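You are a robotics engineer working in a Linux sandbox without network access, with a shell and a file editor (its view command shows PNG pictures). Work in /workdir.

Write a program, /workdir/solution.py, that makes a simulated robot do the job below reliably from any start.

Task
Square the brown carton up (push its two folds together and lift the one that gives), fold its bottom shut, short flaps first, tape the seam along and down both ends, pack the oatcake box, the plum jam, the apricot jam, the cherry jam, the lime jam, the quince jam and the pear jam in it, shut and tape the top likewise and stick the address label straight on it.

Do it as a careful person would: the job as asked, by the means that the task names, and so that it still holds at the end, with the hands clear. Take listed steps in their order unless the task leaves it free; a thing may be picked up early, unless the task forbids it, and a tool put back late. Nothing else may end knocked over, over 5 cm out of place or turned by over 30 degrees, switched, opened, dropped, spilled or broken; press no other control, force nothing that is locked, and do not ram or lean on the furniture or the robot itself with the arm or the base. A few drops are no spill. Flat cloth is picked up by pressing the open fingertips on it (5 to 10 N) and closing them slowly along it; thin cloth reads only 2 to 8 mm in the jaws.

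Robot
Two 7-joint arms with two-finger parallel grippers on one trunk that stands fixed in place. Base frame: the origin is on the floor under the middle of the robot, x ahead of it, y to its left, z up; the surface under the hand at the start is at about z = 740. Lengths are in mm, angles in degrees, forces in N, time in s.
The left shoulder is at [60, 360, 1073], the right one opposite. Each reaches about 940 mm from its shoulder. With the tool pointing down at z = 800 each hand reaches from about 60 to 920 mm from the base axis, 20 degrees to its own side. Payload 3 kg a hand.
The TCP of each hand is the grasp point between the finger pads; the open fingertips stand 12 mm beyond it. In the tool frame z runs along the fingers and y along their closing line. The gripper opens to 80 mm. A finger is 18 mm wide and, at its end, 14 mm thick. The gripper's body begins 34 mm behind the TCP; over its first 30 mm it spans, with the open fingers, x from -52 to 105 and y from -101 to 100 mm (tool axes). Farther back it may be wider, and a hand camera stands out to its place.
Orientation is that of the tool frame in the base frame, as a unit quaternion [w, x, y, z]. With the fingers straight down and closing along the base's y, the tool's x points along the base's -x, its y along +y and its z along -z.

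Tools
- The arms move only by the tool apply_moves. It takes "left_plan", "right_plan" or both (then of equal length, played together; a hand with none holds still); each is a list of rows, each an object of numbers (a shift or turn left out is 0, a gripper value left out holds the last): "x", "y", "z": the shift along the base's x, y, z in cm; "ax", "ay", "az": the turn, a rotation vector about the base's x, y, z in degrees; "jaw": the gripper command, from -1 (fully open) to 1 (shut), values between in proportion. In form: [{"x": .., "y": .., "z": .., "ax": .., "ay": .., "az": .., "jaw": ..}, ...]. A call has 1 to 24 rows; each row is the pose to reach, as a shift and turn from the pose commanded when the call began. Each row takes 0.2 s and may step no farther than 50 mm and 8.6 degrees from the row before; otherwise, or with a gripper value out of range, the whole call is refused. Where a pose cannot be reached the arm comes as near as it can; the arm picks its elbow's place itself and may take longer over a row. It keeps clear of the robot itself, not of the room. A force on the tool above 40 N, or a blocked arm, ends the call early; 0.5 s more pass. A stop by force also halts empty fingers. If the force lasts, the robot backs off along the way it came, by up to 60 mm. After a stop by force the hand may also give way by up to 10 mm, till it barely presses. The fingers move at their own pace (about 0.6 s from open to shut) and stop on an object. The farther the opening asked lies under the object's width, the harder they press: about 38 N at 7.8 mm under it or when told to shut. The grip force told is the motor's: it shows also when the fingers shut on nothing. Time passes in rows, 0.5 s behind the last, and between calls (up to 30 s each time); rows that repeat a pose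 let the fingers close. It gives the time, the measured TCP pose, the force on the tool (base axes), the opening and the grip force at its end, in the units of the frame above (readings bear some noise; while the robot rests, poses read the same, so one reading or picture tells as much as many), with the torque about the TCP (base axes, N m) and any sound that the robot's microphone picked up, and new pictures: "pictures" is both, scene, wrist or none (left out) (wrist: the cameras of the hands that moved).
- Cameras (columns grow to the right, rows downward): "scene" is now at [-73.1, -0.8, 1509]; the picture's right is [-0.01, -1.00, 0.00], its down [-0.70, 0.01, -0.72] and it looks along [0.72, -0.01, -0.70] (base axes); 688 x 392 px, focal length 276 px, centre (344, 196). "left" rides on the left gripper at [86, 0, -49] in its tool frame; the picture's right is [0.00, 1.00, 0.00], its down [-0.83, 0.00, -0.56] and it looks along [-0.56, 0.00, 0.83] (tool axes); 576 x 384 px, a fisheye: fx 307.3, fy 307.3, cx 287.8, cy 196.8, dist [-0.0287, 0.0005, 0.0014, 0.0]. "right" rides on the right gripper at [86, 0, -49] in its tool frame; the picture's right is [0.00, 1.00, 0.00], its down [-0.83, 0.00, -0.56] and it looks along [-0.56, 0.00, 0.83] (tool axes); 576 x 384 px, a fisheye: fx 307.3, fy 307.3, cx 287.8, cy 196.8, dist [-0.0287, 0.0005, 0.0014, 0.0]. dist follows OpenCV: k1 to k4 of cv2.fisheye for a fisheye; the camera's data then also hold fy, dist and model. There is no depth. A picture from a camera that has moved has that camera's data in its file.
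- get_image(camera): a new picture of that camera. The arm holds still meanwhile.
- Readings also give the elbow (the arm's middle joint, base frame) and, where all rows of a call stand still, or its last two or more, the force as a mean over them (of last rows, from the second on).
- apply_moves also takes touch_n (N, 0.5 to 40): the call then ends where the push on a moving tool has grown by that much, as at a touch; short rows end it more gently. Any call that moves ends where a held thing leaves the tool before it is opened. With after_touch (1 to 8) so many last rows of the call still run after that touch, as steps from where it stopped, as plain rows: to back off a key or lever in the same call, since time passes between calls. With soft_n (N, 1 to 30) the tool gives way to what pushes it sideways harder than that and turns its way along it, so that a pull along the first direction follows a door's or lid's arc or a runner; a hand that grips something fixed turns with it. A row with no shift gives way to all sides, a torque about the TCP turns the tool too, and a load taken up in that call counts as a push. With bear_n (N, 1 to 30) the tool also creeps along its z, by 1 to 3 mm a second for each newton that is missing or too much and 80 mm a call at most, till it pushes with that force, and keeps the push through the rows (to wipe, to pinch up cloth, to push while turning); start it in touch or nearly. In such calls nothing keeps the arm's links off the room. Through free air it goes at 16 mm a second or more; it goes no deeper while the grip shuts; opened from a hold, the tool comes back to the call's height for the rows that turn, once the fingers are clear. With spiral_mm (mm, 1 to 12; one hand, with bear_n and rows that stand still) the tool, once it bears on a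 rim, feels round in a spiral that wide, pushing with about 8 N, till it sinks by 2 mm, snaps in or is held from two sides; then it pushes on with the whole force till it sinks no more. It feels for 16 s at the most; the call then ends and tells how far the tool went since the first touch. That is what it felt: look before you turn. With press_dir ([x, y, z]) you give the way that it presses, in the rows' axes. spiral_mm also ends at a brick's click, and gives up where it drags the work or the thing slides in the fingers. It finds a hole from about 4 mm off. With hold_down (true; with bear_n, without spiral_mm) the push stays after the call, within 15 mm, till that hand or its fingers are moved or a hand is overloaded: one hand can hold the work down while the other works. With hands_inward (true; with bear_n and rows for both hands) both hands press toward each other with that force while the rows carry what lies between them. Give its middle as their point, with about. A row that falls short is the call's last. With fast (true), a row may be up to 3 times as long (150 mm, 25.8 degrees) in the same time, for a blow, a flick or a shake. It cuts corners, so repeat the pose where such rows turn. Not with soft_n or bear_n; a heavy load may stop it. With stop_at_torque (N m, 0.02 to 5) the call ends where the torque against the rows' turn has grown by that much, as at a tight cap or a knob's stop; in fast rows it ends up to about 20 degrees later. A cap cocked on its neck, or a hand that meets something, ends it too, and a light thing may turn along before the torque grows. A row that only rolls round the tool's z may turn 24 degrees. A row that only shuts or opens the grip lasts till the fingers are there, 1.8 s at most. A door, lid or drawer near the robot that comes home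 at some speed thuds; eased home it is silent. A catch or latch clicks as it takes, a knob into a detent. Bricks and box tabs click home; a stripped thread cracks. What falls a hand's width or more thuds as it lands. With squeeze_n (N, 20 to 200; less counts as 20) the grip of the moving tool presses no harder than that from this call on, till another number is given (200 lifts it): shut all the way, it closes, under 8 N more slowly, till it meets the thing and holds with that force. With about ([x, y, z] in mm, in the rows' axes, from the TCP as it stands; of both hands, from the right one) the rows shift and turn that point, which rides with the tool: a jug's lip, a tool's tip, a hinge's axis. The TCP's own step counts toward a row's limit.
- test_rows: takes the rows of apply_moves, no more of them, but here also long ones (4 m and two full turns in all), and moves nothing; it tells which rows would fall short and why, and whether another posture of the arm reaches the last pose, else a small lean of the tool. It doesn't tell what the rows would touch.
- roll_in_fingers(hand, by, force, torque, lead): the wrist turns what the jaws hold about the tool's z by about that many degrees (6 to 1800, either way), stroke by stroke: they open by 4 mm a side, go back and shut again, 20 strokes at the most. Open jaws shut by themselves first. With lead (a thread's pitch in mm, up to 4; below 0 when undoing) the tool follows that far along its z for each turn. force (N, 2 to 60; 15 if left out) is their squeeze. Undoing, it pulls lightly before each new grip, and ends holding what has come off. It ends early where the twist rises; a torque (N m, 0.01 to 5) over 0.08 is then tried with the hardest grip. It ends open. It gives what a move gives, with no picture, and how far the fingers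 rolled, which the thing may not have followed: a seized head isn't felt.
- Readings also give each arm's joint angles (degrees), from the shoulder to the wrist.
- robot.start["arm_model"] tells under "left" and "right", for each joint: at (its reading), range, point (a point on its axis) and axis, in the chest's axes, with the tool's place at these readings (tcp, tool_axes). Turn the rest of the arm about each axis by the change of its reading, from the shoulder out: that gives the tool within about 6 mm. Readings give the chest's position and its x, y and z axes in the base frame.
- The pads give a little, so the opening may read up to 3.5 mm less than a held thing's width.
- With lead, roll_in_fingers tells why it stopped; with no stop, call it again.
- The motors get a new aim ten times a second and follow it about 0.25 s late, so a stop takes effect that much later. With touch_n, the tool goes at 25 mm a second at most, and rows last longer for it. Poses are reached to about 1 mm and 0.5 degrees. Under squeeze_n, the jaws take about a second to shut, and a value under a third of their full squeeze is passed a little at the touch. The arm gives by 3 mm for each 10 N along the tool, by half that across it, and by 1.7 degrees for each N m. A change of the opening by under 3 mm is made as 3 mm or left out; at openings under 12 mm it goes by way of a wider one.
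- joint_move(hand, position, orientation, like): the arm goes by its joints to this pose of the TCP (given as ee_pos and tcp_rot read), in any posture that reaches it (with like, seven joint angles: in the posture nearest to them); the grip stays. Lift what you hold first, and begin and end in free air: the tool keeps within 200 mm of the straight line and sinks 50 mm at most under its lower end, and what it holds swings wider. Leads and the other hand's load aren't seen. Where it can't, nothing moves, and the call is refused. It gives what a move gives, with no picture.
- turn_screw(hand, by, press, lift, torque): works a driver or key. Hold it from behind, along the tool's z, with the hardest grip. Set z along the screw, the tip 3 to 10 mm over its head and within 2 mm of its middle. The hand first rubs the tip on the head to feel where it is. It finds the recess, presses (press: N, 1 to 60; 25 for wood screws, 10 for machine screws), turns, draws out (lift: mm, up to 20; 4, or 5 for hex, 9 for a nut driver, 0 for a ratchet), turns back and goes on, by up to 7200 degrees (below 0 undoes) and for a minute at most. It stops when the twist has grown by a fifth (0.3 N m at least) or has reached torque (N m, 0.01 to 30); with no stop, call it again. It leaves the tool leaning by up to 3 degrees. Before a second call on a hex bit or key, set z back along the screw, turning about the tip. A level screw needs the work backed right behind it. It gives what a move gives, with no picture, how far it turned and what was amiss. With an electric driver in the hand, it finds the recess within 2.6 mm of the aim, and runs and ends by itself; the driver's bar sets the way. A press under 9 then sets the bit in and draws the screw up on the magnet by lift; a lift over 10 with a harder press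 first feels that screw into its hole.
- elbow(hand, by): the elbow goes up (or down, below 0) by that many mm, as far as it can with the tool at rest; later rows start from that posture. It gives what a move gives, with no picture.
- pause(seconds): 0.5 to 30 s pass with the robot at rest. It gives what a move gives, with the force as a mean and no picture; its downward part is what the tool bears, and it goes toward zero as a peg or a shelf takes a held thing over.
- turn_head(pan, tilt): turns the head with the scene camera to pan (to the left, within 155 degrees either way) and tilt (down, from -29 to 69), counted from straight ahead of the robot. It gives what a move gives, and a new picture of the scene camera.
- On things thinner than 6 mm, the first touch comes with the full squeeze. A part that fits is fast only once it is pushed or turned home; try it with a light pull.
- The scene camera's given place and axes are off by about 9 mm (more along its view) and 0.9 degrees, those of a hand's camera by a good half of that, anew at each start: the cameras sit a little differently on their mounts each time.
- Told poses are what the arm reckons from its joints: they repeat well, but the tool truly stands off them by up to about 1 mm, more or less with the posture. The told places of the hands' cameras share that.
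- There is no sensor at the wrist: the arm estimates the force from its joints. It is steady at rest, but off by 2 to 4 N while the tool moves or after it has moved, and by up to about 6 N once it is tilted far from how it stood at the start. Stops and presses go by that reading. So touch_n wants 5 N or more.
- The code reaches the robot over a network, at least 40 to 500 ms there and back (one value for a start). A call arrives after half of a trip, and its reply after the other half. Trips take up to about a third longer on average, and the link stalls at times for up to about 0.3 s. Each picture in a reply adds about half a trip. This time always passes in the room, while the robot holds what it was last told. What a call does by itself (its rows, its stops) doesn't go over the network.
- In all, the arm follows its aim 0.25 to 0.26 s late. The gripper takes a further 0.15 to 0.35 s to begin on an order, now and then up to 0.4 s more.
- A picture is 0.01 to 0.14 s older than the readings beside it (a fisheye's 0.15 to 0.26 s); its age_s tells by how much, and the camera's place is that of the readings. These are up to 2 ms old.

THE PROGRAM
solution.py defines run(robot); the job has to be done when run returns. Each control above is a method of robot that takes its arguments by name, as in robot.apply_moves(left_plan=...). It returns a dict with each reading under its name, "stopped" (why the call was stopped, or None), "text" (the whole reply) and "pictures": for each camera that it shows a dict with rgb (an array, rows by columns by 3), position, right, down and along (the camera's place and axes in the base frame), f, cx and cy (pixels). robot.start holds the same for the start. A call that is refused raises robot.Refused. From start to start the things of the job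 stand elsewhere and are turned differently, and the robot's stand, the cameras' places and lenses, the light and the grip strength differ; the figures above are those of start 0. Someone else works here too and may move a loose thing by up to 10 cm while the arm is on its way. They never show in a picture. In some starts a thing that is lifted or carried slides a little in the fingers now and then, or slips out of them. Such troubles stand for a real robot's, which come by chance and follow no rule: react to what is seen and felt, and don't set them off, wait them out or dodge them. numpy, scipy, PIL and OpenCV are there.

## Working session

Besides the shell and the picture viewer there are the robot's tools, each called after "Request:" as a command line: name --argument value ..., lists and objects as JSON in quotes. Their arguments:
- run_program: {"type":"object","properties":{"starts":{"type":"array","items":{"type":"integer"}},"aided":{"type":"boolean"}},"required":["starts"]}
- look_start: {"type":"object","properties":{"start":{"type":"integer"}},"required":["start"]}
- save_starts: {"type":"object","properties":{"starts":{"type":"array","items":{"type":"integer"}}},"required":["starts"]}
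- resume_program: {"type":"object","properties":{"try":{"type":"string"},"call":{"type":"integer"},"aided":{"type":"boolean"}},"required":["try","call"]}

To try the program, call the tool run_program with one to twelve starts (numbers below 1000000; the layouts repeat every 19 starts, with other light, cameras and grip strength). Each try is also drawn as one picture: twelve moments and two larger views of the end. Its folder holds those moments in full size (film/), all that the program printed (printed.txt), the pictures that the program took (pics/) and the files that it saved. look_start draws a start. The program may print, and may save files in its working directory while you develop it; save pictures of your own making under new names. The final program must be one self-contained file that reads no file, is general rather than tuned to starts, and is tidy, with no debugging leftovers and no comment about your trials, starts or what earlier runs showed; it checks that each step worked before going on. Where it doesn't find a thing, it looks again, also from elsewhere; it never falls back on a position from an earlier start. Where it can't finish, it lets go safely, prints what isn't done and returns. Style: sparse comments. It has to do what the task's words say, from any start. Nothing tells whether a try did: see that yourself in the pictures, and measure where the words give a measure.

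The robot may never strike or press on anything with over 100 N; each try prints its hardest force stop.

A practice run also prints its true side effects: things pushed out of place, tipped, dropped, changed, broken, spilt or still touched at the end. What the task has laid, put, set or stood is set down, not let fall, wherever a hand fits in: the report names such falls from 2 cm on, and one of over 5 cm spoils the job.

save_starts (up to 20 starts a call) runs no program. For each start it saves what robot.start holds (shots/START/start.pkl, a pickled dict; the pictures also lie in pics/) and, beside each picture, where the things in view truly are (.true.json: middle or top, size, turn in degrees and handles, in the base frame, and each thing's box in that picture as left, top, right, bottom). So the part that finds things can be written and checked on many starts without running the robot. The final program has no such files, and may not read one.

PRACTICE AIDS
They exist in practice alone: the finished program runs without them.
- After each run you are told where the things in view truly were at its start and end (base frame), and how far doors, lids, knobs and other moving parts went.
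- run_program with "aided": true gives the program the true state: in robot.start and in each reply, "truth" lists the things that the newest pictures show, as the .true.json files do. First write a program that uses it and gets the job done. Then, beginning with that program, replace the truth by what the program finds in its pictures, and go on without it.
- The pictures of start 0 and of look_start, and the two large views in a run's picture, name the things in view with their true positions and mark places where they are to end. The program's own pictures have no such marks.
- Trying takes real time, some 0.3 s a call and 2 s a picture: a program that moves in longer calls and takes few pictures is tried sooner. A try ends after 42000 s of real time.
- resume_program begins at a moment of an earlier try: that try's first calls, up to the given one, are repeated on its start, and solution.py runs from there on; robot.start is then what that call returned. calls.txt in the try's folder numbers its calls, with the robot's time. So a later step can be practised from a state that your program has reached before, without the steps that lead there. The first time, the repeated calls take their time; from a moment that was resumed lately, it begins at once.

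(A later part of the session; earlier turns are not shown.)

```bash
cd /workdir/src; cat p2_view.py p4_moves.py p5_carton.py
```

```text
# ---------------------------------------------------------------- cameras

def ramp(value, zero, one):
    return np.clip((value - zero) / (one - zero), 0, 1)


def log_colours(rgb):
    """Redness and blueness against green, and brightness."""
    r, g, b = np.log(cv2.GaussianBlur(rgb, (0, 0), .7) + 3).transpose(2, 0, 1)
    return np.dstack([r - g, b - g, g])


def table_colour(picture):
    """The largest greenish surface in a picture; all colours are judged against it."""
    colours = log_colours(cv2.blur(np.asarray(picture['rgb'], np.float32), (5, 5))).reshape(-1, 3)
    colours = colours[colours[:, 2] > 3.8]
    green = np.median(colours[colours[:, 0] < np.percentile(colours[:, 0], 8)], 0)
    for _ in range(4):
        green = np.median(colours[(abs(colours - green)[:, :2] < .05).all(1)], 0)
    return green


COLOURS = {
    'green': lambda r, b, light: ramp(abs(r), .11, .06) * ramp(b, .12, .06) * ramp(light, -1.5, -1.2),
    'gold': lambda r, b, light: np.maximum(ramp(r, .14, .26) * ramp(b, -.3, -.42) * ramp(b, -1.05, -.9),
                                           ramp(light, .45, .6) * ramp(b - r, -.08, -.2)),
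    'yellow': lambda r, b, light: ramp(r, .1, .22) * ramp(b, -.75, -.98),
    'brown': lambda r, b, light: ramp(r - b / 2, .2, .36) * ramp(b, -.95, -.75),
    'blue': lambda r, b, light: ramp(b - r / 2, .22, .42),
    'white': lambda r, b, light: ramp(light, -.05, .25) * ramp(b, -.02, .05) * ramp(r, .03, .1),
}


class View:
    """A picture with its camera; mount is the camera's true shift and turn from its told place."""

    def __init__(self, picture, green, mount):
        self.rgb = np.asarray(picture['rgb'], np.float32)
        self.colours = (log_colours(self.rgb) - green).astype(np.float32)
        self.fields = {}
        self.focal = vec(picture['f'], picture.get('fy', picture['f']))
        self.centre = vec(picture['cx'], picture['cy'])
        self.dist = picture['dist'] if picture.get('model') == 'fisheye' else None
        self.told = vec(*picture['position']), Rotation.from_matrix(
            np.c_[picture['right'], picture['down'], picture['along']]).as_matrix()
        self.seat(mount)
        self.clear = np.ones(self.rgb.shape[:2], np.float32)
        if self.dist is not None:
            v, u = np.indices(self.clear.shape)
            off = abs(u - self.centre[0])
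            self.clear[(v > self.centre[1] + 58) & (off > 75) | (np.hypot(off, v - self.centre[1]) > 310)] = 0

    def seat(self, mount):
        self.position = self.told[0] + self.told[1] @ mount[:3]
        self.axes = self.told[1] @ turn(mount[3:])

    def bend(self, t):
        return 1 + sum(k * t ** (2 * i + 2) for i, k in enumerate(self.dist))

    def project(self, P):
        Q = (P - self.position) @ self.axes
        if self.dist is None:
            return self.centre + self.focal * Q[..., :2] / np.maximum(Q[..., 2:], 1e-6)
        r = np.hypot(Q[..., :1], Q[..., 1:2]) + 1e-9
        t = np.arctan2(r, Q[..., 2:])
        return self.centre + self.focal * Q[..., :2] * t * self.bend(np.minimum(t, 1.4)) / r

    def field(self, colour):
        if colour not in self.fields:
            self.fields[colour] = COLOURS[colour](*self.colours.transpose(2, 0, 1)).astype(np.float32)
        return self.fields[colour]

    def edges(self, pixels, outward, colour, reach):
        """Where a colour ends along these lines in the picture, and how clearly."""
        steps = np.arange(-reach - 4, reach + 4.1, .5)
        lines = pixels[:, None] + outward[:, None] * steps[:, None]
        profile = sample(self.field(colour), lines)
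        drop = cv2.filter2D(profile, -1, vec(*[1] * 6, 0, 0, 0, *[-1] * 6)[None] / 6) - abs(steps) / reach / 12
        drop[:, abs(steps) > reach] = -1
        rough = drop.argmax(1)
        rows = np.arange(len(pixels))
        change = np.linalg.norm(np.gradient(cv2.blur(sample(self.rgb, lines), (3, 1)), axis=1), axis=2)
        weights = change ** 3 * np.exp(-((steps - steps[rough, None]) / 2) ** 2) + 1e-9
        found = pixels + outward * ((weights @ steps) / weights.sum(1))[:, None]
        return found, drop[rows, rough] * sample(self.clear, found[None])[0]


def sample(image, pixels):
    pixels = pixels.astype(np.float32)
    return cv2.remap(image, pixels[..., 0], pixels[..., 1], cv2.INTER_LINEAR)


def overhead(views, colour, frame, xs, ys, z):
    """A map of one colour at one height, the mean of all views, and where it is seen at all."""
    P = frame.points(np.dstack([*np.meshgrid(xs, ys), np.full((len(ys), len(xs)), z)]))
    total, seen = 0, 0
    for view in views:
        pixels, rays = view.project(P), view.position - P
        weight = sample(view.clear, pixels) * ramp(rays[..., 2] / np.linalg.norm(rays, axis=2), .3, .9) ** 2
        total, seen = total + weight * sample(view.field(colour), pixels), seen + weight
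    return (total / np.maximum(seen, 1e-3)).astype(np.float32), seen > 1e-3


def normals(view, P, along, out):
    """The picture's unit directions across an edge, pointing to the side of out."""
    pixels = view.project(P)
    across = (view.project(P + along) - pixels) @ np.array([[0, 1], [-1, 0]])
    across *= np.sign(((view.project(P + out) - pixels) * across).sum(1, keepdims=True))
    return pixels, across / (np.linalg.norm(across, axis=1, keepdims=True) + 1e-9)


# ---------------------------------------------------------------- things on the table

def disc(x, y, z, radius):
    N = np.array([vec(cos(a), sin(a), 0) for a in range(0, 360, 10)])
    return vec(x, y, z) + radius * N, N


def oblong(x, y, z, length, width, trim=5):
    P, N = [], []
    for angle, half, side in ((0, length, width), (90, width, length), (180, length, width), (270, width, length)):
        for t in np.linspace(trim - side / 2, side / 2 - trim, max(3, min(24, int(side / 5)))):
            P.append(vec(x, y, z) + Rz(angle) @ vec(half / 2, t, 0))
            N.append(Rz(angle)[:, 0])
    return np.array(P), np.array(N)


class Kind:
    """How a thing looks from above (rims of one colour) and the room it takes.

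    A rim that is not flat counts only where it faces away from the camera.
    A block is (x, y, half length, half width, corner radius, top)."""

    def __init__(self, name, colour, rims, flat, yaws, blocks):
        self.name, self.colour, self.rims, self.yaws, self.blocks = name, colour, rims, yaws, blocks
        self.P, self.N = (np.concatenate(parts) for parts in zip(*rims))
        self.flat = np.concatenate([np.full(len(rim[0]), f) for rim, f in zip(rims, flat)])
        self.top = self.P[:, 2].mean()

    def stencil(self, yaw, cell):
        half = int(np.linalg.norm(self.P[:, :2], axis=1).max() / cell) + 6
        mask = np.zeros((2 * half + 1,) * 2, np.uint8)
        for P, _ in self.rims:
            cv2.fillPoly(mask, [np.int32(((P @ Rz(yaw).T)[:, :2] / cell + half) * 16)], 1, shift=4)
        inner = cv2.erode(mask, np.ones((3, 3)))
        ring = cv2.dilate(mask, np.ones((9, 9))) - cv2.dilate(mask, np.ones((3, 3)))
        return (inner / inner.sum() - ring / ring.sum()).astype(np.float32)

    def search(self, views, frame, length, width, count=1, cell=3):
        """The best places for it in an oblong round a frame, as (score, frame)."""
        xs, ys = np.arange(-length / 2, length / 2, cell), np.arange(-width / 2, width / 2, cell)
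        plan, _ = overhead(views, self.colour, frame, xs, ys, self.top)
        scores = np.array([cv2.filter2D(plan, -1, self.stencil(yaw, cell), borderType=cv2.BORDER_CONSTANT)
                           for yaw in self.yaws])
        found = []
        for _ in range(count):
            k, j, i = np.unravel_index(scores.argmax(), scores.shape)
            found.append((float(scores[k, j, i]), frame.moved(xs[i], ys[j], self.yaws[k])))
            scores[:, np.hypot(*np.meshgrid(xs - xs[i], ys - ys[j])) < 42] = -1
        return found

    def sightings(self, view, frame, reach):
        """Rim points with the pixels where they are seen, and how many were looked for."""
        P, N = frame.points(self.P), self.N @ frame.R.T
        pixels, outward = normals(view, P, np.cross(UP, N), N)
        rays = P - view.position
        rays /= np.linalg.norm(rays, axis=1, keepdims=True)
        due = (self.flat | ((rays * N).sum(1) > -.05)) & (rays[:, 2] < -.45) & (sample(view.clear, pixels[None])[0] > .9)
        found, strength = view.edges(pixels, outward, self.colour, reach)
        good = due & (strength > .4)
        return (self.P[good], found[good], outward[good]), int(due.sum())

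    def fit(self, views, frame, reaches=(8, 4, 3)):
        """Moves a frame onto the rims in the pictures. Gives it, or None where they don't match."""
        for reach in reaches:
            seen, due = zip(*(self.sightings(view, frame, reach) for view in views))
            if sum(len(s[0]) for s in seen) < 8:
                return None
            result = least_squares(
                lambda x: np.concatenate([misses(view, frame.moved(*x), *s) for view, s in zip(views, seen)]),
                np.zeros(3 if len(self.yaws) > 1 else 2), loss='cauchy', f_scale=reach / 4)
            frame = frame.moved(*result.x)
        return frame if (abs(result.fun) < 1.8).sum() > .5 * sum(due) else None


def misses(view, frame, P, found, outward):
    return ((view.project(frame.points(P)) - found) * outward).sum(1)


JAR_TOP, BOX_TOP, LABEL_TOP = TABLE + 64, TABLE + 60, TABLE + 75
JAR = Kind('jar', 'gold', [disc(0, 0, JAR_TOP, 22.1)], [False], [0], [(0, 0, 0, 0, 25, JAR_TOP)])
BOX = Kind('oatcake box', 'yellow', [oblong(0, 0, BOX_TOP, 100, 40)], [False], range(-90, 90, 5),
           [(0, 0, 50, 20, 0, BOX_TOP)])
LABEL = Kind('label', 'white', [oblong(0, 0, LABEL_TOP, 114, 76)], [True], range(-90, 90, 5),
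             [(26, 0, 59, 60, 0, LABEL_TOP)])
GUN = Kind('tape gun', 'blue', [oblong(-44.4, 0, TABLE + 43.7, 131, 21, 7), disc(79, 27, TABLE + 55, 37)], [False, True],
           range(-180, 180, 5),
           [(-46, 0, 64, 11, 0, TABLE + 45), (79, 26, 0, 0, 55, TABLE + 58), (155, -25, 30, 10, 12, TABLE + 55)])
FLAT = Kind('flat carton', 'brown', [oblong(0, 0, TABLE + 9, 268, 410)], [False], range(-60, 60, 2),
            [(0, 0, 136, 205, 0, TABLE + 14)])


class Thing:
    def __init__(self, kind, frame):
        self.kind, self.frame, self.name, self.blocks = kind, frame, kind.name, kind.blocks

    def corners(self):
        return np.array([(x + i * (length + radius * .85), y + j * (width + radius * .85), z)
                         for x, y, length, width, radius, top in self.blocks
                         for i in (-1, 0, 1) for j in (-1, 0, 1) for z in (TABLE, top)])

    def gap(self, P):
        Q = self.frame.local(P)
        gap = np.inf
        for x, y, length, width, radius, top in self.blocks:
            beside = np.linalg.norm(np.maximum(abs(Q[..., :2] - (x, y)) - (length, width), 0), axis=-1) - radius
            over = Q[..., 2] - top
            gap = np.minimum(gap, np.where((beside > 0) & (over > 0), np.hypot(beside, over), np.maximum(beside, over)))
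        return gap


def find_table(views):
    """The frame at the middle of the table's near edge, with x into the table, and its half width."""
    xs, ys = np.arange(-200, 1500, 5), np.arange(-1300, 1300, 5)
    plan, _ = overhead(views, 'green', BASE, xs, ys, TABLE)
    mask = cv2.morphologyEx(np.uint8(cv2.blur(plan, (3, 3)) > .5), cv2.MORPH_OPEN, np.ones((7, 7)))
    _, parts, stats, _ = cv2.connectedComponentsWithStats(mask)
    j, i = np.nonzero((stats[:, cv2.CC_STAT_AREA] > 1500)[parts] & (mask > 0))
    if not len(i):
        raise Trouble('no table in sight')
    P = np.c_[xs[i], ys[j], 0 * i]
    rect = cv2.minAreaRect(np.float32(P[:, :2]))
    frame = Frame(0, 0, wrap(rect[2], 90, about=bearing(rect[0])))
    low, high = frame.local(P).min(0), frame.local(P).max(0)
    return frame.moved(low[0], (low[1] + high[1]) / 2), (high[1] - low[1]) / 2


def calibrate(views, jars):
    """Finds how each hand's camera sits on its mount from the jars' lids, seen from all sides."""
    hands = list(views)
    spread = np.tile(vec(4, 4, 4, .4, .4, .4), len(hands))
    x = np.r_[0 * spread, np.ravel([(f.x, f.y) for f in jars])]

    def place(x):
        for hand, mount in zip(hands, x[:len(spread)].reshape(-1, 6)):
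            for view in views[hand]:
                view.seat(mount)
        return [Frame(*xy, 0) for xy in x[len(spread):].reshape(-1, 2)]

    def residuals(x):
        frames = place(x)
        return np.concatenate([x[:len(spread)] / spread] + [misses(view, frames[k], *s) / 2 for view, k, s in seen])

    seen = []
    for view in sum(views.values(), []):
        for k, rough in enumerate(jars):
            score, frame = JAR.search([view], rough, 96, 96)[0]
            frame = JAR.fit([view], frame) if score > .5 and frame.distance(rough) < 22 else None
            if frame is not None:
                seen.append((view, k, JAR.sightings(view, frame, 3)[0]))
    for scale in (5, .7):
        x = least_squares(residuals, x, loss='cauchy', f_scale=scale, x_scale='jac').x
    place(x)
    return dict(zip(hands, x[:len(spread)].reshape(-1, 6)))


JAMS = {'plum': (.30, .08, -1.35), 'apricot': (.42, -.40, -.83), 'cherry': (.53, -.03, -1.15),
        'lime': (-.03, -.40, -.64), 'quince': (.60, -.16, -.96), 'pear': (.19, -.41, -.42)}


def name_jams(views, jars):
    """Names the jars by the colour under their lids, and gives them in the order of packing."""
    costs = []
    for jar in jars:
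        P, N = disc(jar.frame.x, jar.frame.y, JAR_TOP - 19, 24)
        colours = [np.mean(list(JAMS.values()), 0)]
        for view in views:
            rays = (view.position - P) / np.linalg.norm(view.position - P, axis=1, keepdims=True)
            pixels = view.project(P)[None]
            seen = ((rays * N).sum(1) > .4) & (rays[:, 2] > .55) & (sample(view.clear, pixels)[0] > .9)
            colours += list(sample(view.colours, pixels)[0][seen])
        costs.append((((np.median(colours, 0) - list(JAMS.values())) * (1, 1, .4)) ** 2).sum(1))
    jars = [jars[i] for i in linear_sum_assignment(np.transpose(costs))[1]]
    for jar, name in zip(jars, JAMS):
        jar.name = name + ' jam'
    return jars


# ---------------------------------------------------------------- manoeuvres, in the carton's frame
# Its seam runs along y. A manoeuvre gives one hand's legs, each a list of waypoints.

LONG, SHORT, FLAP = 87, 122, 85              # hinges from the middle; a flap's length
RIM, HIGH_RIM = TABLE + 99, TABLE + 183      # the short flaps' hinges: top up, bottom up
LONG_RIM, LID = 4, 6                         # the long flaps' hinges and their top, over that


def lengthwise(side, lean):
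    return Rx(-side * lean) @ DOWN


def crosswise(side, lean):
    return Rx(-side * lean) @ Rz(-side * 90) @ DOWN


def level(side, roll, dip):
    return Ry(-roll) @ tool((0, -side * cos(dip), -sin(dip)), (0, 0, 1))


def by_point(place, R, point, *opening):
    """The waypoint that brings a point of the tool to a place."""
    return (vec(*place) - R @ point, R, *opening)


def offset(waypoint, *shift):
    return (waypoint[0] + shift, *waypoint[1:])


def on_flap(hinge, way, angle, reach, R, opening, finger=0):
    """A fingertip behind a flap that has folded by an angle toward a way."""
    along, behind = way * sin(angle) + UP * cos(angle), UP * sin(angle) - way * cos(angle)
    lead = np.clip(-8 * behind @ R, -1, 1)
    point = vec(9 * lead[0], finger * (opening / 2 + 7) + 7 * lead[1], 12)
    return by_point(hinge + along * reach + 2 * behind, R, point, opening)


def opening_legs(side, first, drift):
    """Pushes the two folds together and lifts the right one, from the angle at which the walls stand.
    On the way the carton slides to the right by drift."""
    def left(angle, push):
        lean = np.interp(angle, (16, 30, 50, 80), (-8, 10, 10, 33))
        depth = np.interp(lean, (-8, 10), (6, 0))
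        y = 205 - 110 * (1 - cos(angle)) + 3 * sin(angle) - push
        return by_point((0, y, TABLE + 1 + 18 * sin(max(lean, 10)) + depth * .8), crosswise(1, lean), (-9, 0, 12 - depth), 48)

    def right(angle, push):
        lean = np.interp(angle, (40, 88), (0, -40))
        depth = np.interp(angle, (0, 40, 50, 88), (7, 4, 8, 16))
        y = -35 - 110 * (1 - cos(angle)) - 170 * cos(angle) - 4 * sin(angle) + push
        z = TABLE + np.interp(angle, (0, 5, 40, 50), (11, 5, -1, 3)) + 170 * sin(angle)
        return by_point((0, y, z), crosswise(-1, lean), (-9.5, 0, 12 - depth), 48)

    def at(angle, push=None):
        push = np.interp(angle, (8, 16, 40, 50), (14, 9, 5, 2)) if push is None else push
        return offset((left if side > 0 else right)(angle, push), 0, 25 * (1 - cos(first)) - drift * ramp(angle, 30, 88), 0)

    def beyond(angle, y, z):
        return offset(lift[-1], 0, 170 * (cos(102) - cos(angle)) + y, 170 * (sin(angle) - sin(102)) + z)

    beside = at(first, -14)
    lift = [at(a) for a in (5, 8, 12, 16, 22, 30, 40, 50, 60, 70, 80, 88) if a > first]
    lift += [offset(lift[-1], 0, y * (side < 0), z * (side < 0)) for y, z in ((12, -1), (26, -4))]
    legs = [offset(beside, 0, 0, 110), offset(beside, 0, 0, 50)], [offset(beside, 0, 0, 20), beside, at(first)], lift
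    if side > 0:
        clear = [offset(lift[-1], 0, y, z) for y, z in ((45, 4), (90, 60), (90, 150))]
        return *legs, clear, clear[-1:], clear[-1:], clear[-1:]
    return (*legs, [offset(lift[-1], 0, 0, -10)], [beyond(a, 0, -12) for a in range(105, 121, 5)],
            [beyond(a, 0, -12) for a in range(125, 141, 5)],
            [beyond(a, -12, 8) for a in range(130, 94, -5)] + [beyond(95, -72, 68)])


def clasp(side, frame, z, roll, dip, half=115):
    """A hand's fingertips on the carton's end wall."""
    edge = 9 * np.sign(dip)
    return frame.pose(*by_point(vec(0, side * half, z) + Ry(-roll) @ vec(0, 0, edge), level(side, roll, dip), (edge, 0, 12), 72))


def tumbling_legs(side, start, goal, low, high, rolls, dips, carry):
    """Clasps the carton by its ends, turns it about its length and sets it down at the goal."""
    def at(share, z, half=115):
        frame = Frame(*(start.origin + (goal.origin - start.origin) * share)[:2], start.yaw + (goal.yaw - start.yaw) * share)
        return clasp(side, frame, z, np.interp(share, (0, 1), rolls), np.interp(share, np.linspace(0, 1, len(dips)), dips), half)

    return ([at(0, low + 150, 165), at(0, low + 20, 150), at(0, low, 140)], [at(0, low, 128), at(0, low, 118)],
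            [at(share, carry) for share in np.linspace(0, 1, 13)] + [at(1, high + 8)], [at(1, high), at(1, high, 132)],
            [at(1, high + 20, 160), at(1, high + 150, 200)])


def crease_short_legs(side, rim, first):
    """Folds a short flap in and past level, from the angle at which it stands."""
    R, hinge, way = lengthwise(side, 12), vec(10, side * SHORT, rim), vec(0, -side, 0)
    fold = [on_flap(hinge, way, a, np.interp(a, (0, 45, 90, 135), (58, 52, 36, 28)), R, 80, -side) for a in range(0, 106, 7)]
    lead = [offset(fold[0], 0, side * (FLAP * sin(-a) + min(5, -a / 4)), FLAP * (cos(a) - 1)) for a in np.arange(first, 0, 8)]
    start = (lead + fold)[0]
    return ([offset(start, 0, side * 30, 130), offset(start, 0, side * 15, 0)], lead + fold,
            fold[-2:-9:-2] + [offset(fold[-8], 0, side * 40, 110)])


def tuck_legs(side, rim):
    """One finger keeps a short flap down while the other draws a long flap over it."""
    end = -side

    def at(y, z, roll, opening):
        R = level(side, end * roll, 20)
        point = (-9, -end * np.sign(R[0, 1]) * (opening / 2 + 14), 12)
        return by_point((end * 29, side * y, rim + z), R, point, opening)

    def astride(angle):
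        reach, roll = 58 - .22 * angle, angle
        for _ in range(4):
            out = 2 + 11.5 * abs(sin(angle - roll))
            d = vec(LONG - 29 - reach * sin(angle) + out * cos(angle), 8 + reach * cos(angle) + out * sin(angle))
            span = np.sqrt(d @ d - 11.5 ** 2)
            roll = bearing(d) - bearing((span, 11.5))
        return at(95, -11, roll, span - 14)

    pinch = [at(95, -11, roll, 80) for roll in (18, 22, 26, 30, 34)]
    for angle in (0, 5, 10, 15, 20, 25, 30, 35, 40, 46, 52, 58, 64):
        pinch += [(*pinch[-1][:2], astride(angle)[2]), astride(angle)]
    ease = pinch[-2:-15:-2]
    return ([at(200, 170, 15, 80), at(160, 32, 15, 80)],
            [at(140, 32, 15, 80), at(97, 30, 15, 80), at(96, 0, 15, 80), at(95, -11, 15, 80)], pinch + ease,
            [offset(ease[-1], 0, 0, 27), offset(ease[-1], 0, side * 45, 32)], [offset(ease[-1], 0, side * 100, 130)])


def crease_long_legs(side, rim):
    end = -side
    R, hinge = crosswise(side, 28), vec(end * LONG, side * 6, rim + LONG_RIM)
    fold = [on_flap(hinge, vec(-end, 0, 0), a, 62, R, 50, -end * np.sign(R[0, 1])) for a in range(5, 91, 5)]
    return ([offset(fold[0], 0, side * 90, 80), offset(fold[0], end * 4, side * 20, 45), offset(fold[0], end * 4, 0, 0)],
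            fold, [offset(fold[-1], end * 8, 0, 22), offset(fold[-1], end * 28, 0, 50)],
            [offset(fold[-1], end * 30, side * 20, 80), offset(fold[-1], end * 30, side * 150, 130)])


def hold_legs(side, rim):
    """Both fingers of one hand press the long flaps shut. Then it lets the tape gun pass,
    and steadies the carton on the taped end."""
    top = rim + LID

    def at(angle):
        x, z = LONG - 67 * sin(angle) + 2 * cos(angle), 67 * cos(angle) + 2 * sin(angle)
        return by_point((0, side * 70, rim + LONG_RIM + z), crosswise(side, 28), (9, 0, 12), min(80, 2 * x))

    shut, R = [at(a) for a in range(45, 91, 5)], crosswise(side, 10)
    stay, over = by_point((0, -side * 45, top), R, (9, 0, 12)), (vec(0, side * 20, top + 300), R)
    aside = (vec(-45, side * 410, top + 300), R)
    return ([offset(shut[0], 0, 0, 60), offset(shut[0], 0, 0, 8)], shut + [offset(shut[-1], 0, 0, -d) for d in (2, 4)],
            [offset(shut[-1], 0, 0, 8)],
            [(*offset(shut[-1], 0, side * 30, 48)[:2], 80), (vec(-15, side * 270, top + 150), crosswise(side, 20)), aside],
            [over, offset(stay, 0, 0, 200), offset(stay, 0, 0, 20)], [offset(stay, 0, 0, -4)],
            [offset(stay, 0, 0, 120), over, offset(aside, 0, side * 30, 20)])


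def spread_short_legs(side):
    R, hinge = crosswise(side, 8), vec(0, side * SHORT, RIM + 2)
    fold = [on_flap(hinge, vec(0, side, 0), a, np.interp(a, (0, 30, 90), (68, 66, 62)), R, 60) for a in np.linspace(0, 115, 18)]
    return ([offset(fold[0], 0, -side * 12, 110), offset(fold[0], 0, -side * 12, 0)], fold,
            fold[15:6:-2] + [offset(fold[7], 0, 0, 90)])


def spread_long_legs(side):
    R, hinge = crosswise(side, 28), vec(side * LONG, side * 6, RIM + 6)
    fold = [on_flap(hinge, vec(side, 0, 0), a, 68, R, 30, side * np.sign(R[0, 1])) for a in range(0, 46, 5)]
    return ([offset(fold[0], -side * 10, side * 120, 110), offset(fold[0], -side * 10, side * 30, 80),
             offset(fold[0], -side * 10, 0, 0)], fold,
            fold[6::-3] + [offset(fold[0], 0, side * 30, 80), offset(fold[0], 0, side * 160, 130)])


ROLLER = vec(183, -31, TABLE + 29)
GUN_UPRIGHT = tool((1, 0, 0), (0, 0, 1)) @ DOWN.T


def taping_legs(side, grasp, top):
    """Rolls tape up the right wall, along the seam and down the left wall, and cuts it."""
    def at(y, z, lean):
        G = Rx(lean) @ GUN_UPRIGHT
        return vec(0, y, top + z) + G @ (grasp[0] - ROLLER), G @ grasp[1]

    legs = ([(-165, 70, 5), (-165, -55, 8)], [(-142, -55, 8), (-132, -55, 8)],
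            [(-132, -6, 8), (-135, 4, 8), (-134, 11, 8), (-128, 15, 8), (-114, 15, 8), (-108, 12, 8)],
            [(-10, 12, 8)], [(30, 11.5, -25), (100, 11.5, -66), (118, 11.5, -66)],
            [(124 + 12 * sin(a), 12 * cos(a), -66) for a in (0, 20, 45, 70, 90)] + [(130, -6, -66), (130, -57, -66)],
            [(130, -57, -36), (170, -57, -45)], [(170, 100, -30), (-120, 120, -10)])
    return [[at(*w) for w in leg] for leg in legs]


# ---------------------------------------------------------------- seeing the carton

def lying(angles):
    """The panels of the carton on its side, its end walls at an angle to the table."""
    dy, dz = 170 * cos(angles[0]), 170 * sin(angles[0])
    ring = [(120 + dy / 2, 0), (dy / 2 - 120, 0), (-120 - dy / 2, dz + 6), (120 - dy / 2, dz + 6)]
    ring = [(y + 3 * np.sign(y), z + TABLE) for y, z in ring]
    return np.array([[(-136, *a), (136, *a), (136, *b), (-136, *b)] for a, b in zip(ring, np.roll(ring, 1, 0))])


def upright(rim):
    """The panels of the standing carton, by the angles of its left, right, far and near flap."""
    def panels(angles):
        found = []
        for out, half, width, z, angle in zip(np.array([(0, 1, 0), (0, -1, 0), (1, 0, 0), (-1, 0, 0)]),
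                                              (SHORT, SHORT, LONG, LONG), (LONG, LONG, SHORT, SHORT),
                                              (rim, rim, rim + LONG_RIM, rim + LONG_RIM), angles):
            across, hinge = np.cross(UP, out), out * half + UP * z
            foot, wall = out * (half + 2) + UP * TABLE, across * (width + 2)
            tip, flap = hinge + FLAP * (UP * cos(angle) - out * sin(angle)), across * (width - 3)
            found += [[foot - wall, foot + wall, hinge + 2 * out + wall, hinge + 2 * out - wall],
                      [hinge - flap, hinge + flap, tip + flap, tip - flap]]
        return np.array(found)
    return panels


TOP_UP, BOTTOM_UP = upright(RIM), upright(HIGH_RIM)
```

```bash
cd /workdir/src; cat p6_job.py
```

```text
# ---------------------------------------------------------------- the job

SURVEY = ((20, 300, 1080, 0, 0), (130, 220, 1040, 55, 8), (100, 370, 940, 0, 8),
          (170, 340, 1080, -90, 12), (240, 330, 1020, -170, 8))
SHOULDERS = {h: vec(60, side * 360, 1073) for h, side in SIDES.items()}
TURN_UP = dict(low=TABLE + 88.5, high=TABLE + 135.5, rolls=(30, -60), dips=(12, 12), carry=TABLE + 172)
TURN_OVER = dict(low=TABLE + 107, high=TABLE + 82, rolls=(180, 0), dips=(-12, -3, -.1, -.1, .1, .1, 4, 13), carry=TABLE + 180)


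def stretch(hand, p, R):
    """How far the wrist must at least be from the shoulder; 719 is a straight arm."""
    x, y, z = (p - SHOULDERS[hand]) @ R
    return np.hypot(np.hypot(x, y) - 88, z - 210)


def footprint(frame, path):
    """The places on the table over which a hand comes lower than the goods' tops."""
    P = np.concatenate([frame.points(p + hand_points(w) @ R.T) for p, R, w in path])
    return P[P[:, 2] < JAR_TOP + 15] * (1, 1, 0) + UP * TABLE


def grasps(kind, pitches, cants=(0,)):
    """Ways to hold a thing, in its own frame."""
    if kind is GUN:
        return [(vec(-pitch * .8 * (pitch > 0), 0, TABLE + 29), Ry(-pitch) @ DOWN, 56) for pitch in pitches]
    return [(vec(0, 0, kind.top - 3 - max(0, abs(pitch) - 12) / 6), Rz(yaw) @ Rx(cant) @ Ry(-pitch) @ DOWN, opening)
            for opening in (80, 64) for pitch in pitches for cant in cants for yaw in range(0, 360, 10 if kind is JAR else 180)]


class Job:
    def __init__(self, robot):
        self.robot, self.bot = robot, Pilot(robot)
        self.green, self.mounts = {}, {h: np.zeros(6) for h in SIDES}
        self.held, self.gun_home = {}, None

    # ---- looking

    def view(self, hand):
        picture = self.robot.get_image(camera=hand)['pictures'][hand]
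        if hand not in self.green:
            self.green[hand] = table_colour(picture)
        return View(picture, self.green[hand], self.mounts[hand])

    def survey(self):
        bot = self.bot
        bot.table, bot.half_width = find_table([View(p, table_colour(p), np.zeros(6)) for p in self.robot.start['pictures'].values()])
        views = {h: [] for h in SIDES}
        for x, y, z, yaw, pitch in SURVEY:
            bot.travel({h: [(vec(x, s * y, z), Rz(s * yaw) @ Ry(pitch) @ DOWN, 80)] for h, s in SIDES.items()}, bot.table)
            for h in SIDES:
                views[h].append(self.view(h))
        every = views[LEFT] + views[RIGHT]
        area = bot.table.moved(300, 0), 760, 1240
        self.box, self.label, self.gun, self.carton = (Thing(k, k.search(every, *area)[0][1]) for k in (BOX, LABEL, GUN, FLAT))
        bot.things = [self.box, self.label, self.gun, self.carton]

        def lids():
            found = JAR.search(every, bot.table.moved(230, 0), 500, 1200, count=12)
            return [Frame(f.x, f.y, 0) for score, f in found if score > .4 and bot.gap(f.at(0, 0, TABLE)) > 12]

        self.mounts = calibrate(views, lids()[:6])
        bot.table, bot.half_width = find_table(every)
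        jars = [Thing(JAR, f) for f in (JAR.fit(every, f) for f in lids()) if f][:6]
        for thing in bot.things:
            thing.frame = thing.kind.fit(every, thing.frame) or thing.frame
        if len(jars) < 6:
            raise Trouble('not all jars are in sight')
        self.goods = [self.box] + name_jams(every, jars)
        bot.things += jars
        self.settle()

    def settle(self):
        x = self.bot.table.x + 92
        self.work = Frame(x, -3 - .6 * (x - 620), -4)

    def refind(self, thing, views, size=260):
        """Finds a thing at or near its last place. Tells whether it was found."""
        places = [f for score, f in thing.kind.search(views, thing.frame, size + 160, size + 160, count=4)
                  if score > .4 and f.distance(thing.frame) < size / 2 and self.bot.gap(f.at(0, 0, thing.kind.top - 15), thing) > 5]
        for place in places:
            near = place.distance(thing.frame) < 15 and thing.kind is GUN
            frame = thing.kind.fit(views, thing.frame if near else place)
            if frame:
                thing.frame = frame
                return True
        return False

    def look_for(self, hand, thing):
        for z, back, yaw in ((960, 50, 0), (1040, 110, 30), (1040, 110, -30)):
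            self.bot.travel({hand: [(vec(min(thing.frame.x - back, 760), np.clip(thing.frame.y, -380, 440), z), Rz(yaw) @ DOWN, 80)]})
            if self.refind(thing, [self.view(hand)], 400):
                return
        raise Trouble(f'the {thing.name} is not to be found')

    def inspect(self, shape, angles, hands=SIDES):
        """Looks at the carton from its ends and finds its place and the angles of its shape."""
        z = max(shape(angles)[..., 2].max() + 110, TABLE + 290)
        posts = {h: self.carton.frame.pose((0, SIDES[h] * 250, z), crosswise(SIDES[h], 14)) for h in hands}
        self.bot.travel({h: [(np.minimum(p, (770, 900, 2000)), R, 80)] for h, (p, R) in posts.items()})
        self.carton.frame, angles = self.fit_carton([self.view(h) for h in hands], shape, angles)
        P = shape(angles)
        self.carton.blocks = [(0, 0, abs(P[..., 0]).max(), abs(P[..., 1]).max(), 0, P[..., 2].max())]
        return angles

    # ---- picking and placing

    def choose(self, hand, options, thing):
        """The best of some (frame, grasp) pairs for a hand, or None."""
        bot, ranked = self.bot, []
        for rank, (frame, grasp) in enumerate(options):
            p, R, opening = frame.pose(*grasp)
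            room = min(bot.room_along(hand, [(p + UP * z, R) for z in (0, 20, 50, 100)], opening=opening, skip=thing),
                       (p + BODY @ R.T)[:, 2].min() - TABLE - 10)
            twist = abs(lean_and_yaw(hand, R) - lean_and_yaw(hand, bot.aim[hand][1]))[2]
            if room > 2 and stretch(hand, p, R) < 716:
                ranked.append((min(room, 20) - max(0, stretch(hand, p, R) - 670) / 3 - twist / 25
                               - norm(lean_and_yaw(hand, R)[:2]) / 3 + opening / 4, rank))
        for _, rank in sorted(ranked, reverse=True)[:16]:
            frame, grasp = options[rank]
            if bot.plan(hand, [frame.pose(*offset(grasp, 0, 0, z)) for z in (45, 0, 45)]).margin > 5:
                return options[rank]
        return None

    def pick(self, hand, thing, pitches, cants=(0,)):
        bot = self.bot
        width, squeeze = {JAR: (49, 20), BOX: (39, 20), GUN: (22, 200)}[thing.kind]
        for _ in range(6):
            choice = self.choose(hand, [(thing.frame, g) for g in grasps(thing.kind, pitches, cants)], thing)
            if choice is None:
                return False
            planned, grasp = choice
            bot.travel({hand: [offset(grasp, 0, 0, z) for z in (45, 0, 45)]}, planned)
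            if not self.refind(thing, [self.view(hand)]):
                self.look_for(hand, thing)
                continue
            if thing.kind is not GUN:
                thing.frame = thing.frame.moved(0, 0, wrap(planned.yaw - thing.frame.yaw) if thing.kind is JAR
                                                else 180 * round(wrap(planned.yaw - thing.frame.yaw) / 180))
            if thing.frame.distance(planned) > 10 or abs(wrap(thing.frame.yaw - planned.yaw)) > 8:
                continue
            bot.play({hand: [offset(grasp, 0, 0, 30)]}, thing.frame)
            if not bot.feel(hand, thing.frame.at(*grasp[0]), 9) and abs(bot.grip(hand, 0, squeeze_n=squeeze) - width) < 6:
                bot.things.remove(thing)
                closing = grasp[1][:, 1]
                grasp = grasp[0], turn(np.degrees(np.cross(closing, unit(closing * (1, 1, 0))))) @ grasp[1], grasp[2]
                self.held[hand] = thing, grasp
                bot.load[hand] = (thing.corners() - grasp[0]) @ grasp[1]
                bot.shift({hand: UP * 88}, step=16)
                return True
            bot.grip(hand, grasp[2])
            bot.shift({hand: UP * 45}, step=20)
        raise Trouble(f'the {thing.name} cannot be picked up')

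    def put(self, hand, frame, pose, play, clear, blind):
        """Lowers what a hand holds till it stands, with the tool at a pose, and lets go. Tells if there was room."""
        bot = self.bot
        bot.travel({hand: [offset(pose[:2], 0, 0, z) for z in (clear, 0, clear)]}, frame, skip=self.carton if blind else None)
        if blind:
            bot.play({hand: [offset(pose[:2], 0, 0, clear - blind)]}, frame, step=12, rest=1)
        bot.feel(hand, frame.at(*pose[0]) - 3 * UP, 7)
        if bot.pose(hand)[0][2] > pose[0][2] + 18:
            bot.play({hand: [offset(pose[:2], 0, 0, clear)]}, frame, step=20)
            return False
        bot.grip(hand, min(80, bot.width(hand) + play))
        del self.held[hand]
        bot.load[hand] = np.zeros((0, 3))
        bot.shift({hand: UP * 30}, step=12)
        bot.shift({hand: UP * (clear - 25)})
        return True

    def put_on_table(self, hand, frames):
        thing, grasp = self.held[hand]
        while True:
            choice = self.choose(hand, [(f, (*grasp[:2], grasp[2] - 10)) for f in frames], thing)
            if choice is None:
                raise Trouble(f'no place for the {thing.name}')
            if self.put(hand, choice[0], grasp, 14, 88, 0):
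                break
            frames = [f for f in frames if f.distance(choice[0]) > 70]
        thing.frame = choice[0]
        self.bot.things.append(thing)

    def look_over(self):
        """Makes sure of where the loose things are now."""
        self.bot.travel({h: [(vec(40, s * 310, 1050), DOWN, 80)] for h, s in SIDES.items()}, self.bot.table)
        views = {h: self.view(h) for h in SIDES}
        for thing in self.bot.things:
            if thing is not self.carton:
                seen = [views[self.hand_for(thing)]]
                if not thing.kind.fit(seen, thing.frame):
                    self.refind(thing, seen)

    def hand_for(self, thing):
        return LEFT if thing.frame.y > self.work.y else RIGHT

    def drift(self):
        """How far the carton has to slide while it is opened, for the right hand to reach."""
        def strain(drift):
            return max(stretch(RIGHT, *self.carton.frame.pose(*w[:2])) for w in sum(opening_legs(-1, 0, drift), []))
        return min(range(0, 121, 20), key=lambda drift: max(strain(drift), 695) + drift / 100)

    def swept(self, squaring):
        """The places on the table that the hands and the carton will pass."""
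        P = [[self.work.at(x, y, TABLE) for x in np.linspace(-95, 95, 6) for y in np.linspace(-130, 130, 8)],
             footprint(self.gun.frame, grasps(GUN, [0]))]
        if self.gun_spot() is not self.gun.frame and not squaring:
            P += [footprint(self.gun_spot(), grasps(GUN, [0, 22])), footprint(self.gun.frame, grasps(GUN, [22])),
                  self.gun_spot().points(self.gun.corners()[::2])]
        for side in (1, -1):
            moves = [(self.work, tuck_legs(side, RIM)), (BASE, tumbling_legs(side, self.work, self.work, **TURN_OVER))]
            if squaring:
                flat = self.carton.frame
                moves += [(flat, opening_legs(side, 0, self.drift())),
                          (BASE, tumbling_legs(side, flat.moved(0, -47 - self.drift()), self.work, **TURN_UP))]
                P += [[flat.at(x, side * y, TABLE) for x in np.linspace(-136, 136, 9) for y in (0, 100, 170, 215)]]
            P += [footprint(frame, sum(legs, [])) for frame, legs in moves]
        return np.concatenate(P)

    def gun_spot(self):
        """Where the tape gun has to lie for a grasp straight from above."""
        for back in 0, 90, 120, 150, 180:
            frame = self.gun.frame.moved(-back, 0) if back else self.gun.frame
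            if stretch(RIGHT, *frame.pose(*grasps(GUN, [4])[0])[:2]) < (690 if back else 706):
                break
        return frame

    def loose(self):
        return [t for t in self.goods if t in self.bot.things]

    def stand_aside(self, thing, keep_free):
        hand = self.hand_for(thing)
        if self.box in self.loose() and thing is not self.box:
            keep_free = np.r_[keep_free, footprint(self.box.frame, grasps(BOX, [0]))]
        if not (self.pick(hand, thing, (0, 15, -15, 30, -30, 42, -42, -52))
                or self.pick(hand, thing, (0, 30, -30, 42, -42, -50), (-14, 14))):
            return False
        self.put_on_table(hand, self.free_places(hand, thing, keep_free))
        return True

    def make_room(self, squaring=True):
        """Stands goods aside that are in the way, or that will be hard to reach."""
        moved = False
        for _ in range(14):
            swept = self.swept(squaring)
            awkward = [t for t in self.loose()
                       if t.gap(swept).min() < 18 or norm((t.frame.origin - SHOULDERS[self.hand_for(t)])[:2]) > 790]
            if awkward:
                moved = any(self.stand_aside(thing, swept) for thing in awkward)
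                require(moved, f'the {awkward[0].name} is out of reach')
            elif moved:
                self.look_over()
                moved = False
            else:
                return

    def fetch(self, hand, thing, pitch):
        """Picks a thing up as it has to be held for packing; first moves it or a neighbour if need be."""
        for _ in range(4):
            if self.pick(hand, thing, (pitch,)):
                return
            ring = thing.frame.points(disc(0, 0, TABLE, 60)[0])
            near = sorted(self.loose(), key=lambda t: t.frame.distance(thing.frame))
            if not any(self.stand_aside(t, np.r_[self.swept(False), ring]) for t in near[:3]):
                break
        raise Trouble(f'the {thing.name} is out of reach')

    def take_gun(self):
        for _ in range(3):
            self.make_room(False)
            far = self.gun_spot() is not self.gun.frame
            if self.pick(RIGHT, self.gun, (18, 24, 30) if far else (0, 4)):
                self.gun_home = self.gun_home or self.gun.frame
                if not far:
                    return
                self.put_on_table(RIGHT, [self.gun_spot()])
        raise Trouble('the tape gun is out of reach')

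    def return_gun(self):
        if self.gun.frame.distance(self.gun_home) > 25:
            require(self.pick(RIGHT, self.gun, (24,)), 'the tape gun is out of reach')
            self.put_on_table(RIGHT, [self.gun_home])

    def free_places(self, hand, thing, keep_free):
        """Some good places for a thing on one hand's side, in all its turns."""
        bot, places = self.bot, []
        foot = thing.corners()[::2]
        for x in np.arange(35, 420, 12):
            for y in np.arange(-100, bot.half_width - 55, 12):
                for yaw in (0,) if thing.kind is JAR else (0, 45, 90, 135):
                    frame = bot.table.moved(x, SIDES[hand] * y, yaw)
                    reach = norm((frame.origin - SHOULDERS[hand])[:2])
                    if reach > 780 or (frame.y > self.work.y) != (hand == LEFT):
                        continue
                    spare = Thing(thing.kind, frame).gap(keep_free).min()
                    if spare > 22:
                        room = min(bot.gap(frame.points(foot)).min(), bot.table.local(frame.points(foot))[:, 0].min() + 10)
                        if room > 14:
                            places.append((min(room, 40) + min(spare, 40) / 2 - max(0, reach - 750) / 2
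                                           - frame.distance(thing.frame) / 25, frame))
        apart = []
        for _, f in sorted(places, key=lambda place: -place[0]):
            if len(apart) < 6 and all(f.distance(g) > 30 for g in apart):
                apart.append(f)
        return [f.moved(0, 0, yaw) for f in apart for yaw in range(0, 360, 30 if thing.kind is JAR else 180)]

    # ---- the steps

    def begin(self, legs, *args, hands=SIDES, like=None, frame=None):
        """Travels to where a manoeuvre on the carton starts; gives its legs, ready to play."""
        legs = {h: legs(SIDES[h], *args) for h in hands}
        self.bot.travel({h: sum(legs[h], []) for h in hands}, frame or self.carton.frame, like, self.carton)
        return [dict(zip(hands, leg)) for leg in zip(*legs.values())]

    def square(self):
        angle = 0
        for _ in range(4):
            self.open_out(angle)
            angle = self.inspect(lying, [85])[0]
            if abs(angle - 90) < 14:
                return
            angle = 0 if angle < 6 else min(angle, 80)
        raise Trouble('the carton does not stay square')

    def open_out(self, angle):
        """Opens the carton well past square, since its creases spring back."""
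        bot = self.bot
        for _ in range(3):
            planned, drift = self.carton.frame, 0 if angle else self.drift()
            down, meet, lift, let_go, over, to_stop, back = self.begin(opening_legs, angle, drift)
            bot.play(down, planned, step=20)
            if angle or self.refind(self.carton, [self.view(h) for h in SIDES]) and self.carton.frame.distance(planned) < 12:
                break
            self.look_over()
            self.make_room()
        frame = self.carton.frame
        bot.play(meet, frame, step=8)
        bot.play(lift, frame, step=5, degrees=4, rest=2)
        bot.play({RIGHT: let_go[RIGHT]}, frame, step=3)
        bot.play({LEFT: let_go[LEFT]}, frame, step=25)
        bot.play(over, frame, step=6, rest=1)
        try:
            bot.play({RIGHT: to_stop[RIGHT]}, frame, step=5, touch_n=10)
        except Stopped:
            pass
        bot.play(back, frame, step=10)
        self.carton.frame = frame.moved(0, 25 * (1 - cos(angle)) - 47 - drift)

    def tumble(self, how):
        bot = self.bot
        near, clasp_it, carry, release, away = self.begin(
            lambda side: tumbling_legs(side, self.carton.frame, self.work, **how), frame=BASE)
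        bot.play(near, step=30)
        bot.play(clasp_it, step=4)
        bot.play({h: [clasp(s, self.carton.frame, how['low'], how['rolls'][0], how['dips'][0])] for h, s in SIDES.items()}, step=3, rest=2)
        require((bot.force(LEFT) - bot.force(RIGHT)) @ self.carton.frame.R[:, 1] / 2 > 9, 'the carton is not between the hands')
        bot.play(carry, step=14, degrees=6)
        bot.play(release, step=3)
        bot.play(away)
        self.carton.frame = self.work

    def stand(self):
        self.tumble(TURN_UP)

    def turn_over(self):
        self.tumble(TURN_OVER)

    def shut(self, shape, rim, angles):
        bot = self.bot
        angles = self.inspect(shape, angles)
        near, fold, away = self.begin(crease_short_legs, rim, min(angles[:2]) - 2)
        bot.play(near, self.carton.frame)
        bot.play(fold, self.carton.frame, step=12, rest=1)
        bot.play(away, self.carton.frame, step=25)

        angles = self.inspect(shape, [50, 50, *angles[2:]])
        legs = self.begin(tuck_legs, rim)
        for leg, step in zip(legs, (40, 8, 40, 8, 20)):
            bot.play(leg, self.carton.frame, step=step, degrees=8, rest=2)

        angles = self.inspect(shape, [85, 85, 28, 28])
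        legs = self.begin(crease_long_legs, rim)
        for leg, step in zip(legs, (40, 8, 10, 30)):
            bot.play(leg, self.carton.frame, step=step, rest=1)
        self.inspect(shape, [87, 87, 45, 45])

    def tape(self, shape, rim):
        bot, top = self.bot, rim + LID
        if self.carton.frame.distance(self.work) > 10 or abs(self.carton.frame.yaw - self.work.yaw) > 2.5:
            self.tumble(dict(low=rim - 20, high=rim - 20, rolls=(0, 0), dips=(12, 12), carry=rim - 20))
            self.inspect(shape, [87, 87, 45, 45])
        near, shut, ease, aside, back, stay, leave = self.begin(hold_legs, rim, hands=[LEFT])
        bot.play(near, self.carton.frame)
        bot.play(shut, self.carton.frame, rest=2)
        self.inspect(shape, [90] * 4, [RIGHT])
        self.take_gun()
        frame = self.carton.frame
        down, meet, up, first, second, end, cut, away = self.begin(
            taping_legs, self.held[RIGHT][1], top, hands=[RIGHT], like=vec(61, 4, -42, 139, -156, 53, -4))
        bot.play(down, frame, rest=2)
        tare = bot.force(RIGHT)[2]
        bot.play(meet, frame, step=4, rest=2)
        bot.play(up, frame, step=5, rest=2)
        sink = bot.press({RIGHT: -UP}, lambda: bot.force(RIGHT)[2] - tare, 9, 5.6, 5)
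        bot.play({RIGHT: [offset(w, 0, 0, -sink) for w in first[RIGHT]]}, frame, step=8, rest=2)
        bot.play(ease, frame, step=4)
        bot.play(aside, frame)
        bot.play({RIGHT: [offset(w, 0, 0, -sink) for w in second[RIGHT]]}, frame, step=8, degrees=4, rest=2)
        bot.play(back, frame)
        bot.play(stay, frame, step=5, rest=2)
        bot.play(end, frame, step=5, rest=2)
        bot.play(cut, frame, step=8, degrees=3)
        bot.play(leave, frame)
        bot.play(away, frame)
        self.put_on_table(RIGHT, [self.gun.frame])
        if min(self.inspect(shape, [90] * 4)[2:]) < 80:
            raise Trouble('the tape does not hold the flaps')

    def spread(self):
        bot = self.bot
        self.inspect(TOP_UP, [0] * 4)
        for legs, angles in ((spread_short_legs, [-58, -58, 0, 0]), (spread_long_legs, [-58, -58, -18, -18])):
            near, fold, away = self.begin(legs)
            bot.play(near, self.carton.frame, step=25)
            bot.play(fold, self.carton.frame, step=10, rest=1)
            bot.play(away, self.carton.frame, step=25)
            self.inspect(TOP_UP, angles)

    def pack(self):
        bot = self.bot
        slots = {h: [(54, 0, 20), (-54, 180, 20), (0, 0, -12)] for h in SIDES}
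        for thing in self.goods:
            hand = self.hand_for(thing)
            side = SIDES[hand]
            x, yaw, pitch = (28, 0, 0) if thing is self.box else slots[hand].pop(0)
            self.fetch(hand, thing, pitch)
            if thing is self.box:
                pose = vec(x, 0, BOX_TOP + 1), DOWN
            else:
                lean = Rx(side * 10)
                pose = vec(x, side * (79 if x else 72), TABLE + 8 + 25 * sin(10)) + lean @ UP * (self.held[hand][1][0][2] - TABLE), lean @ Rz(yaw) @ Ry(-pitch) @ DOWN
            require(self.put(hand, self.carton.frame, pose, 7, 190, 120), 'no room in the carton')
            bot.shift({hand: (0, side * 200, 20)}, self.carton.frame)

    def stick_label(self):
        bot = self.bot
        R = tool((1, 0, -1), (0, 1, 0))
        legs = [(vec(-95, 0, LABEL_TOP + 90), R, 40), (vec(-85, 0, LABEL_TOP + 8), R, 40)]
        bot.travel({LEFT: legs}, self.label.frame)
        self.refind(self.label, [self.view(LEFT)])
        frame = self.label.frame
        bot.play({LEFT: [(vec(-85, 0, LABEL_TOP + 8), R, 26)]}, frame)
        bot.play({LEFT: [(vec(-55, 0, LABEL_TOP + 6), R), (vec(-46, 0, LABEL_TOP + 12), R), (vec(-40, 0, LABEL_TOP + 20), R)]}, frame, step=4, rest=1)
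        bot.grip(LEFT, 0, squeeze_n=20)
        bot.shift({LEFT: (-10, 0, 10)}, frame, step=4)
        bot.shift({LEFT: (-30, 0, 120)}, frame, step=15)
        self.view(LEFT)
        frame, top = self.carton.frame, RIM + LID
        lay = [(vec(42, d - 14, top + z), Rz(-90) @ R) for d, z in ((65, 130), (65, 92), (72, 80), (88, 55), (100, 32), (104, 21))]
        bot.travel({LEFT: lay + [offset(lay[-1], 0, 60, 60)]}, frame)
        bot.play({LEFT: lay}, frame, step=6, rest=1)
        bot.grip(LEFT, 12)
        bot.shift({LEFT: (0, 30, 0)}, frame, step=5)
        bot.shift({LEFT: (0, 30, 60)}, frame, step=15)
        self.inspect(TOP_UP, [90] * 4)

    def steps(self):
        return (('looking round', self.survey), ('making room', self.make_room),
                ('squaring the carton', self.square), ('standing it bottom up', self.stand),
                ('shutting the bottom', lambda: self.shut(BOTTOM_UP, HIGH_RIM, [0] * 4)),
                ('taping the bottom', lambda: self.tape(BOTTOM_UP, HIGH_RIM)),
                ('turning it over', self.turn_over), ('spreading the flaps', self.spread), ('packing', self.pack),
                ('shutting the top', lambda: self.shut(TOP_UP, RIM, [-58, -58, -18, -18])),
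                ('taping the top', lambda: self.tape(TOP_UP, RIM)), ('sticking the label on', self.stick_label),
                ('putting the tape gun back', self.return_gun))
```

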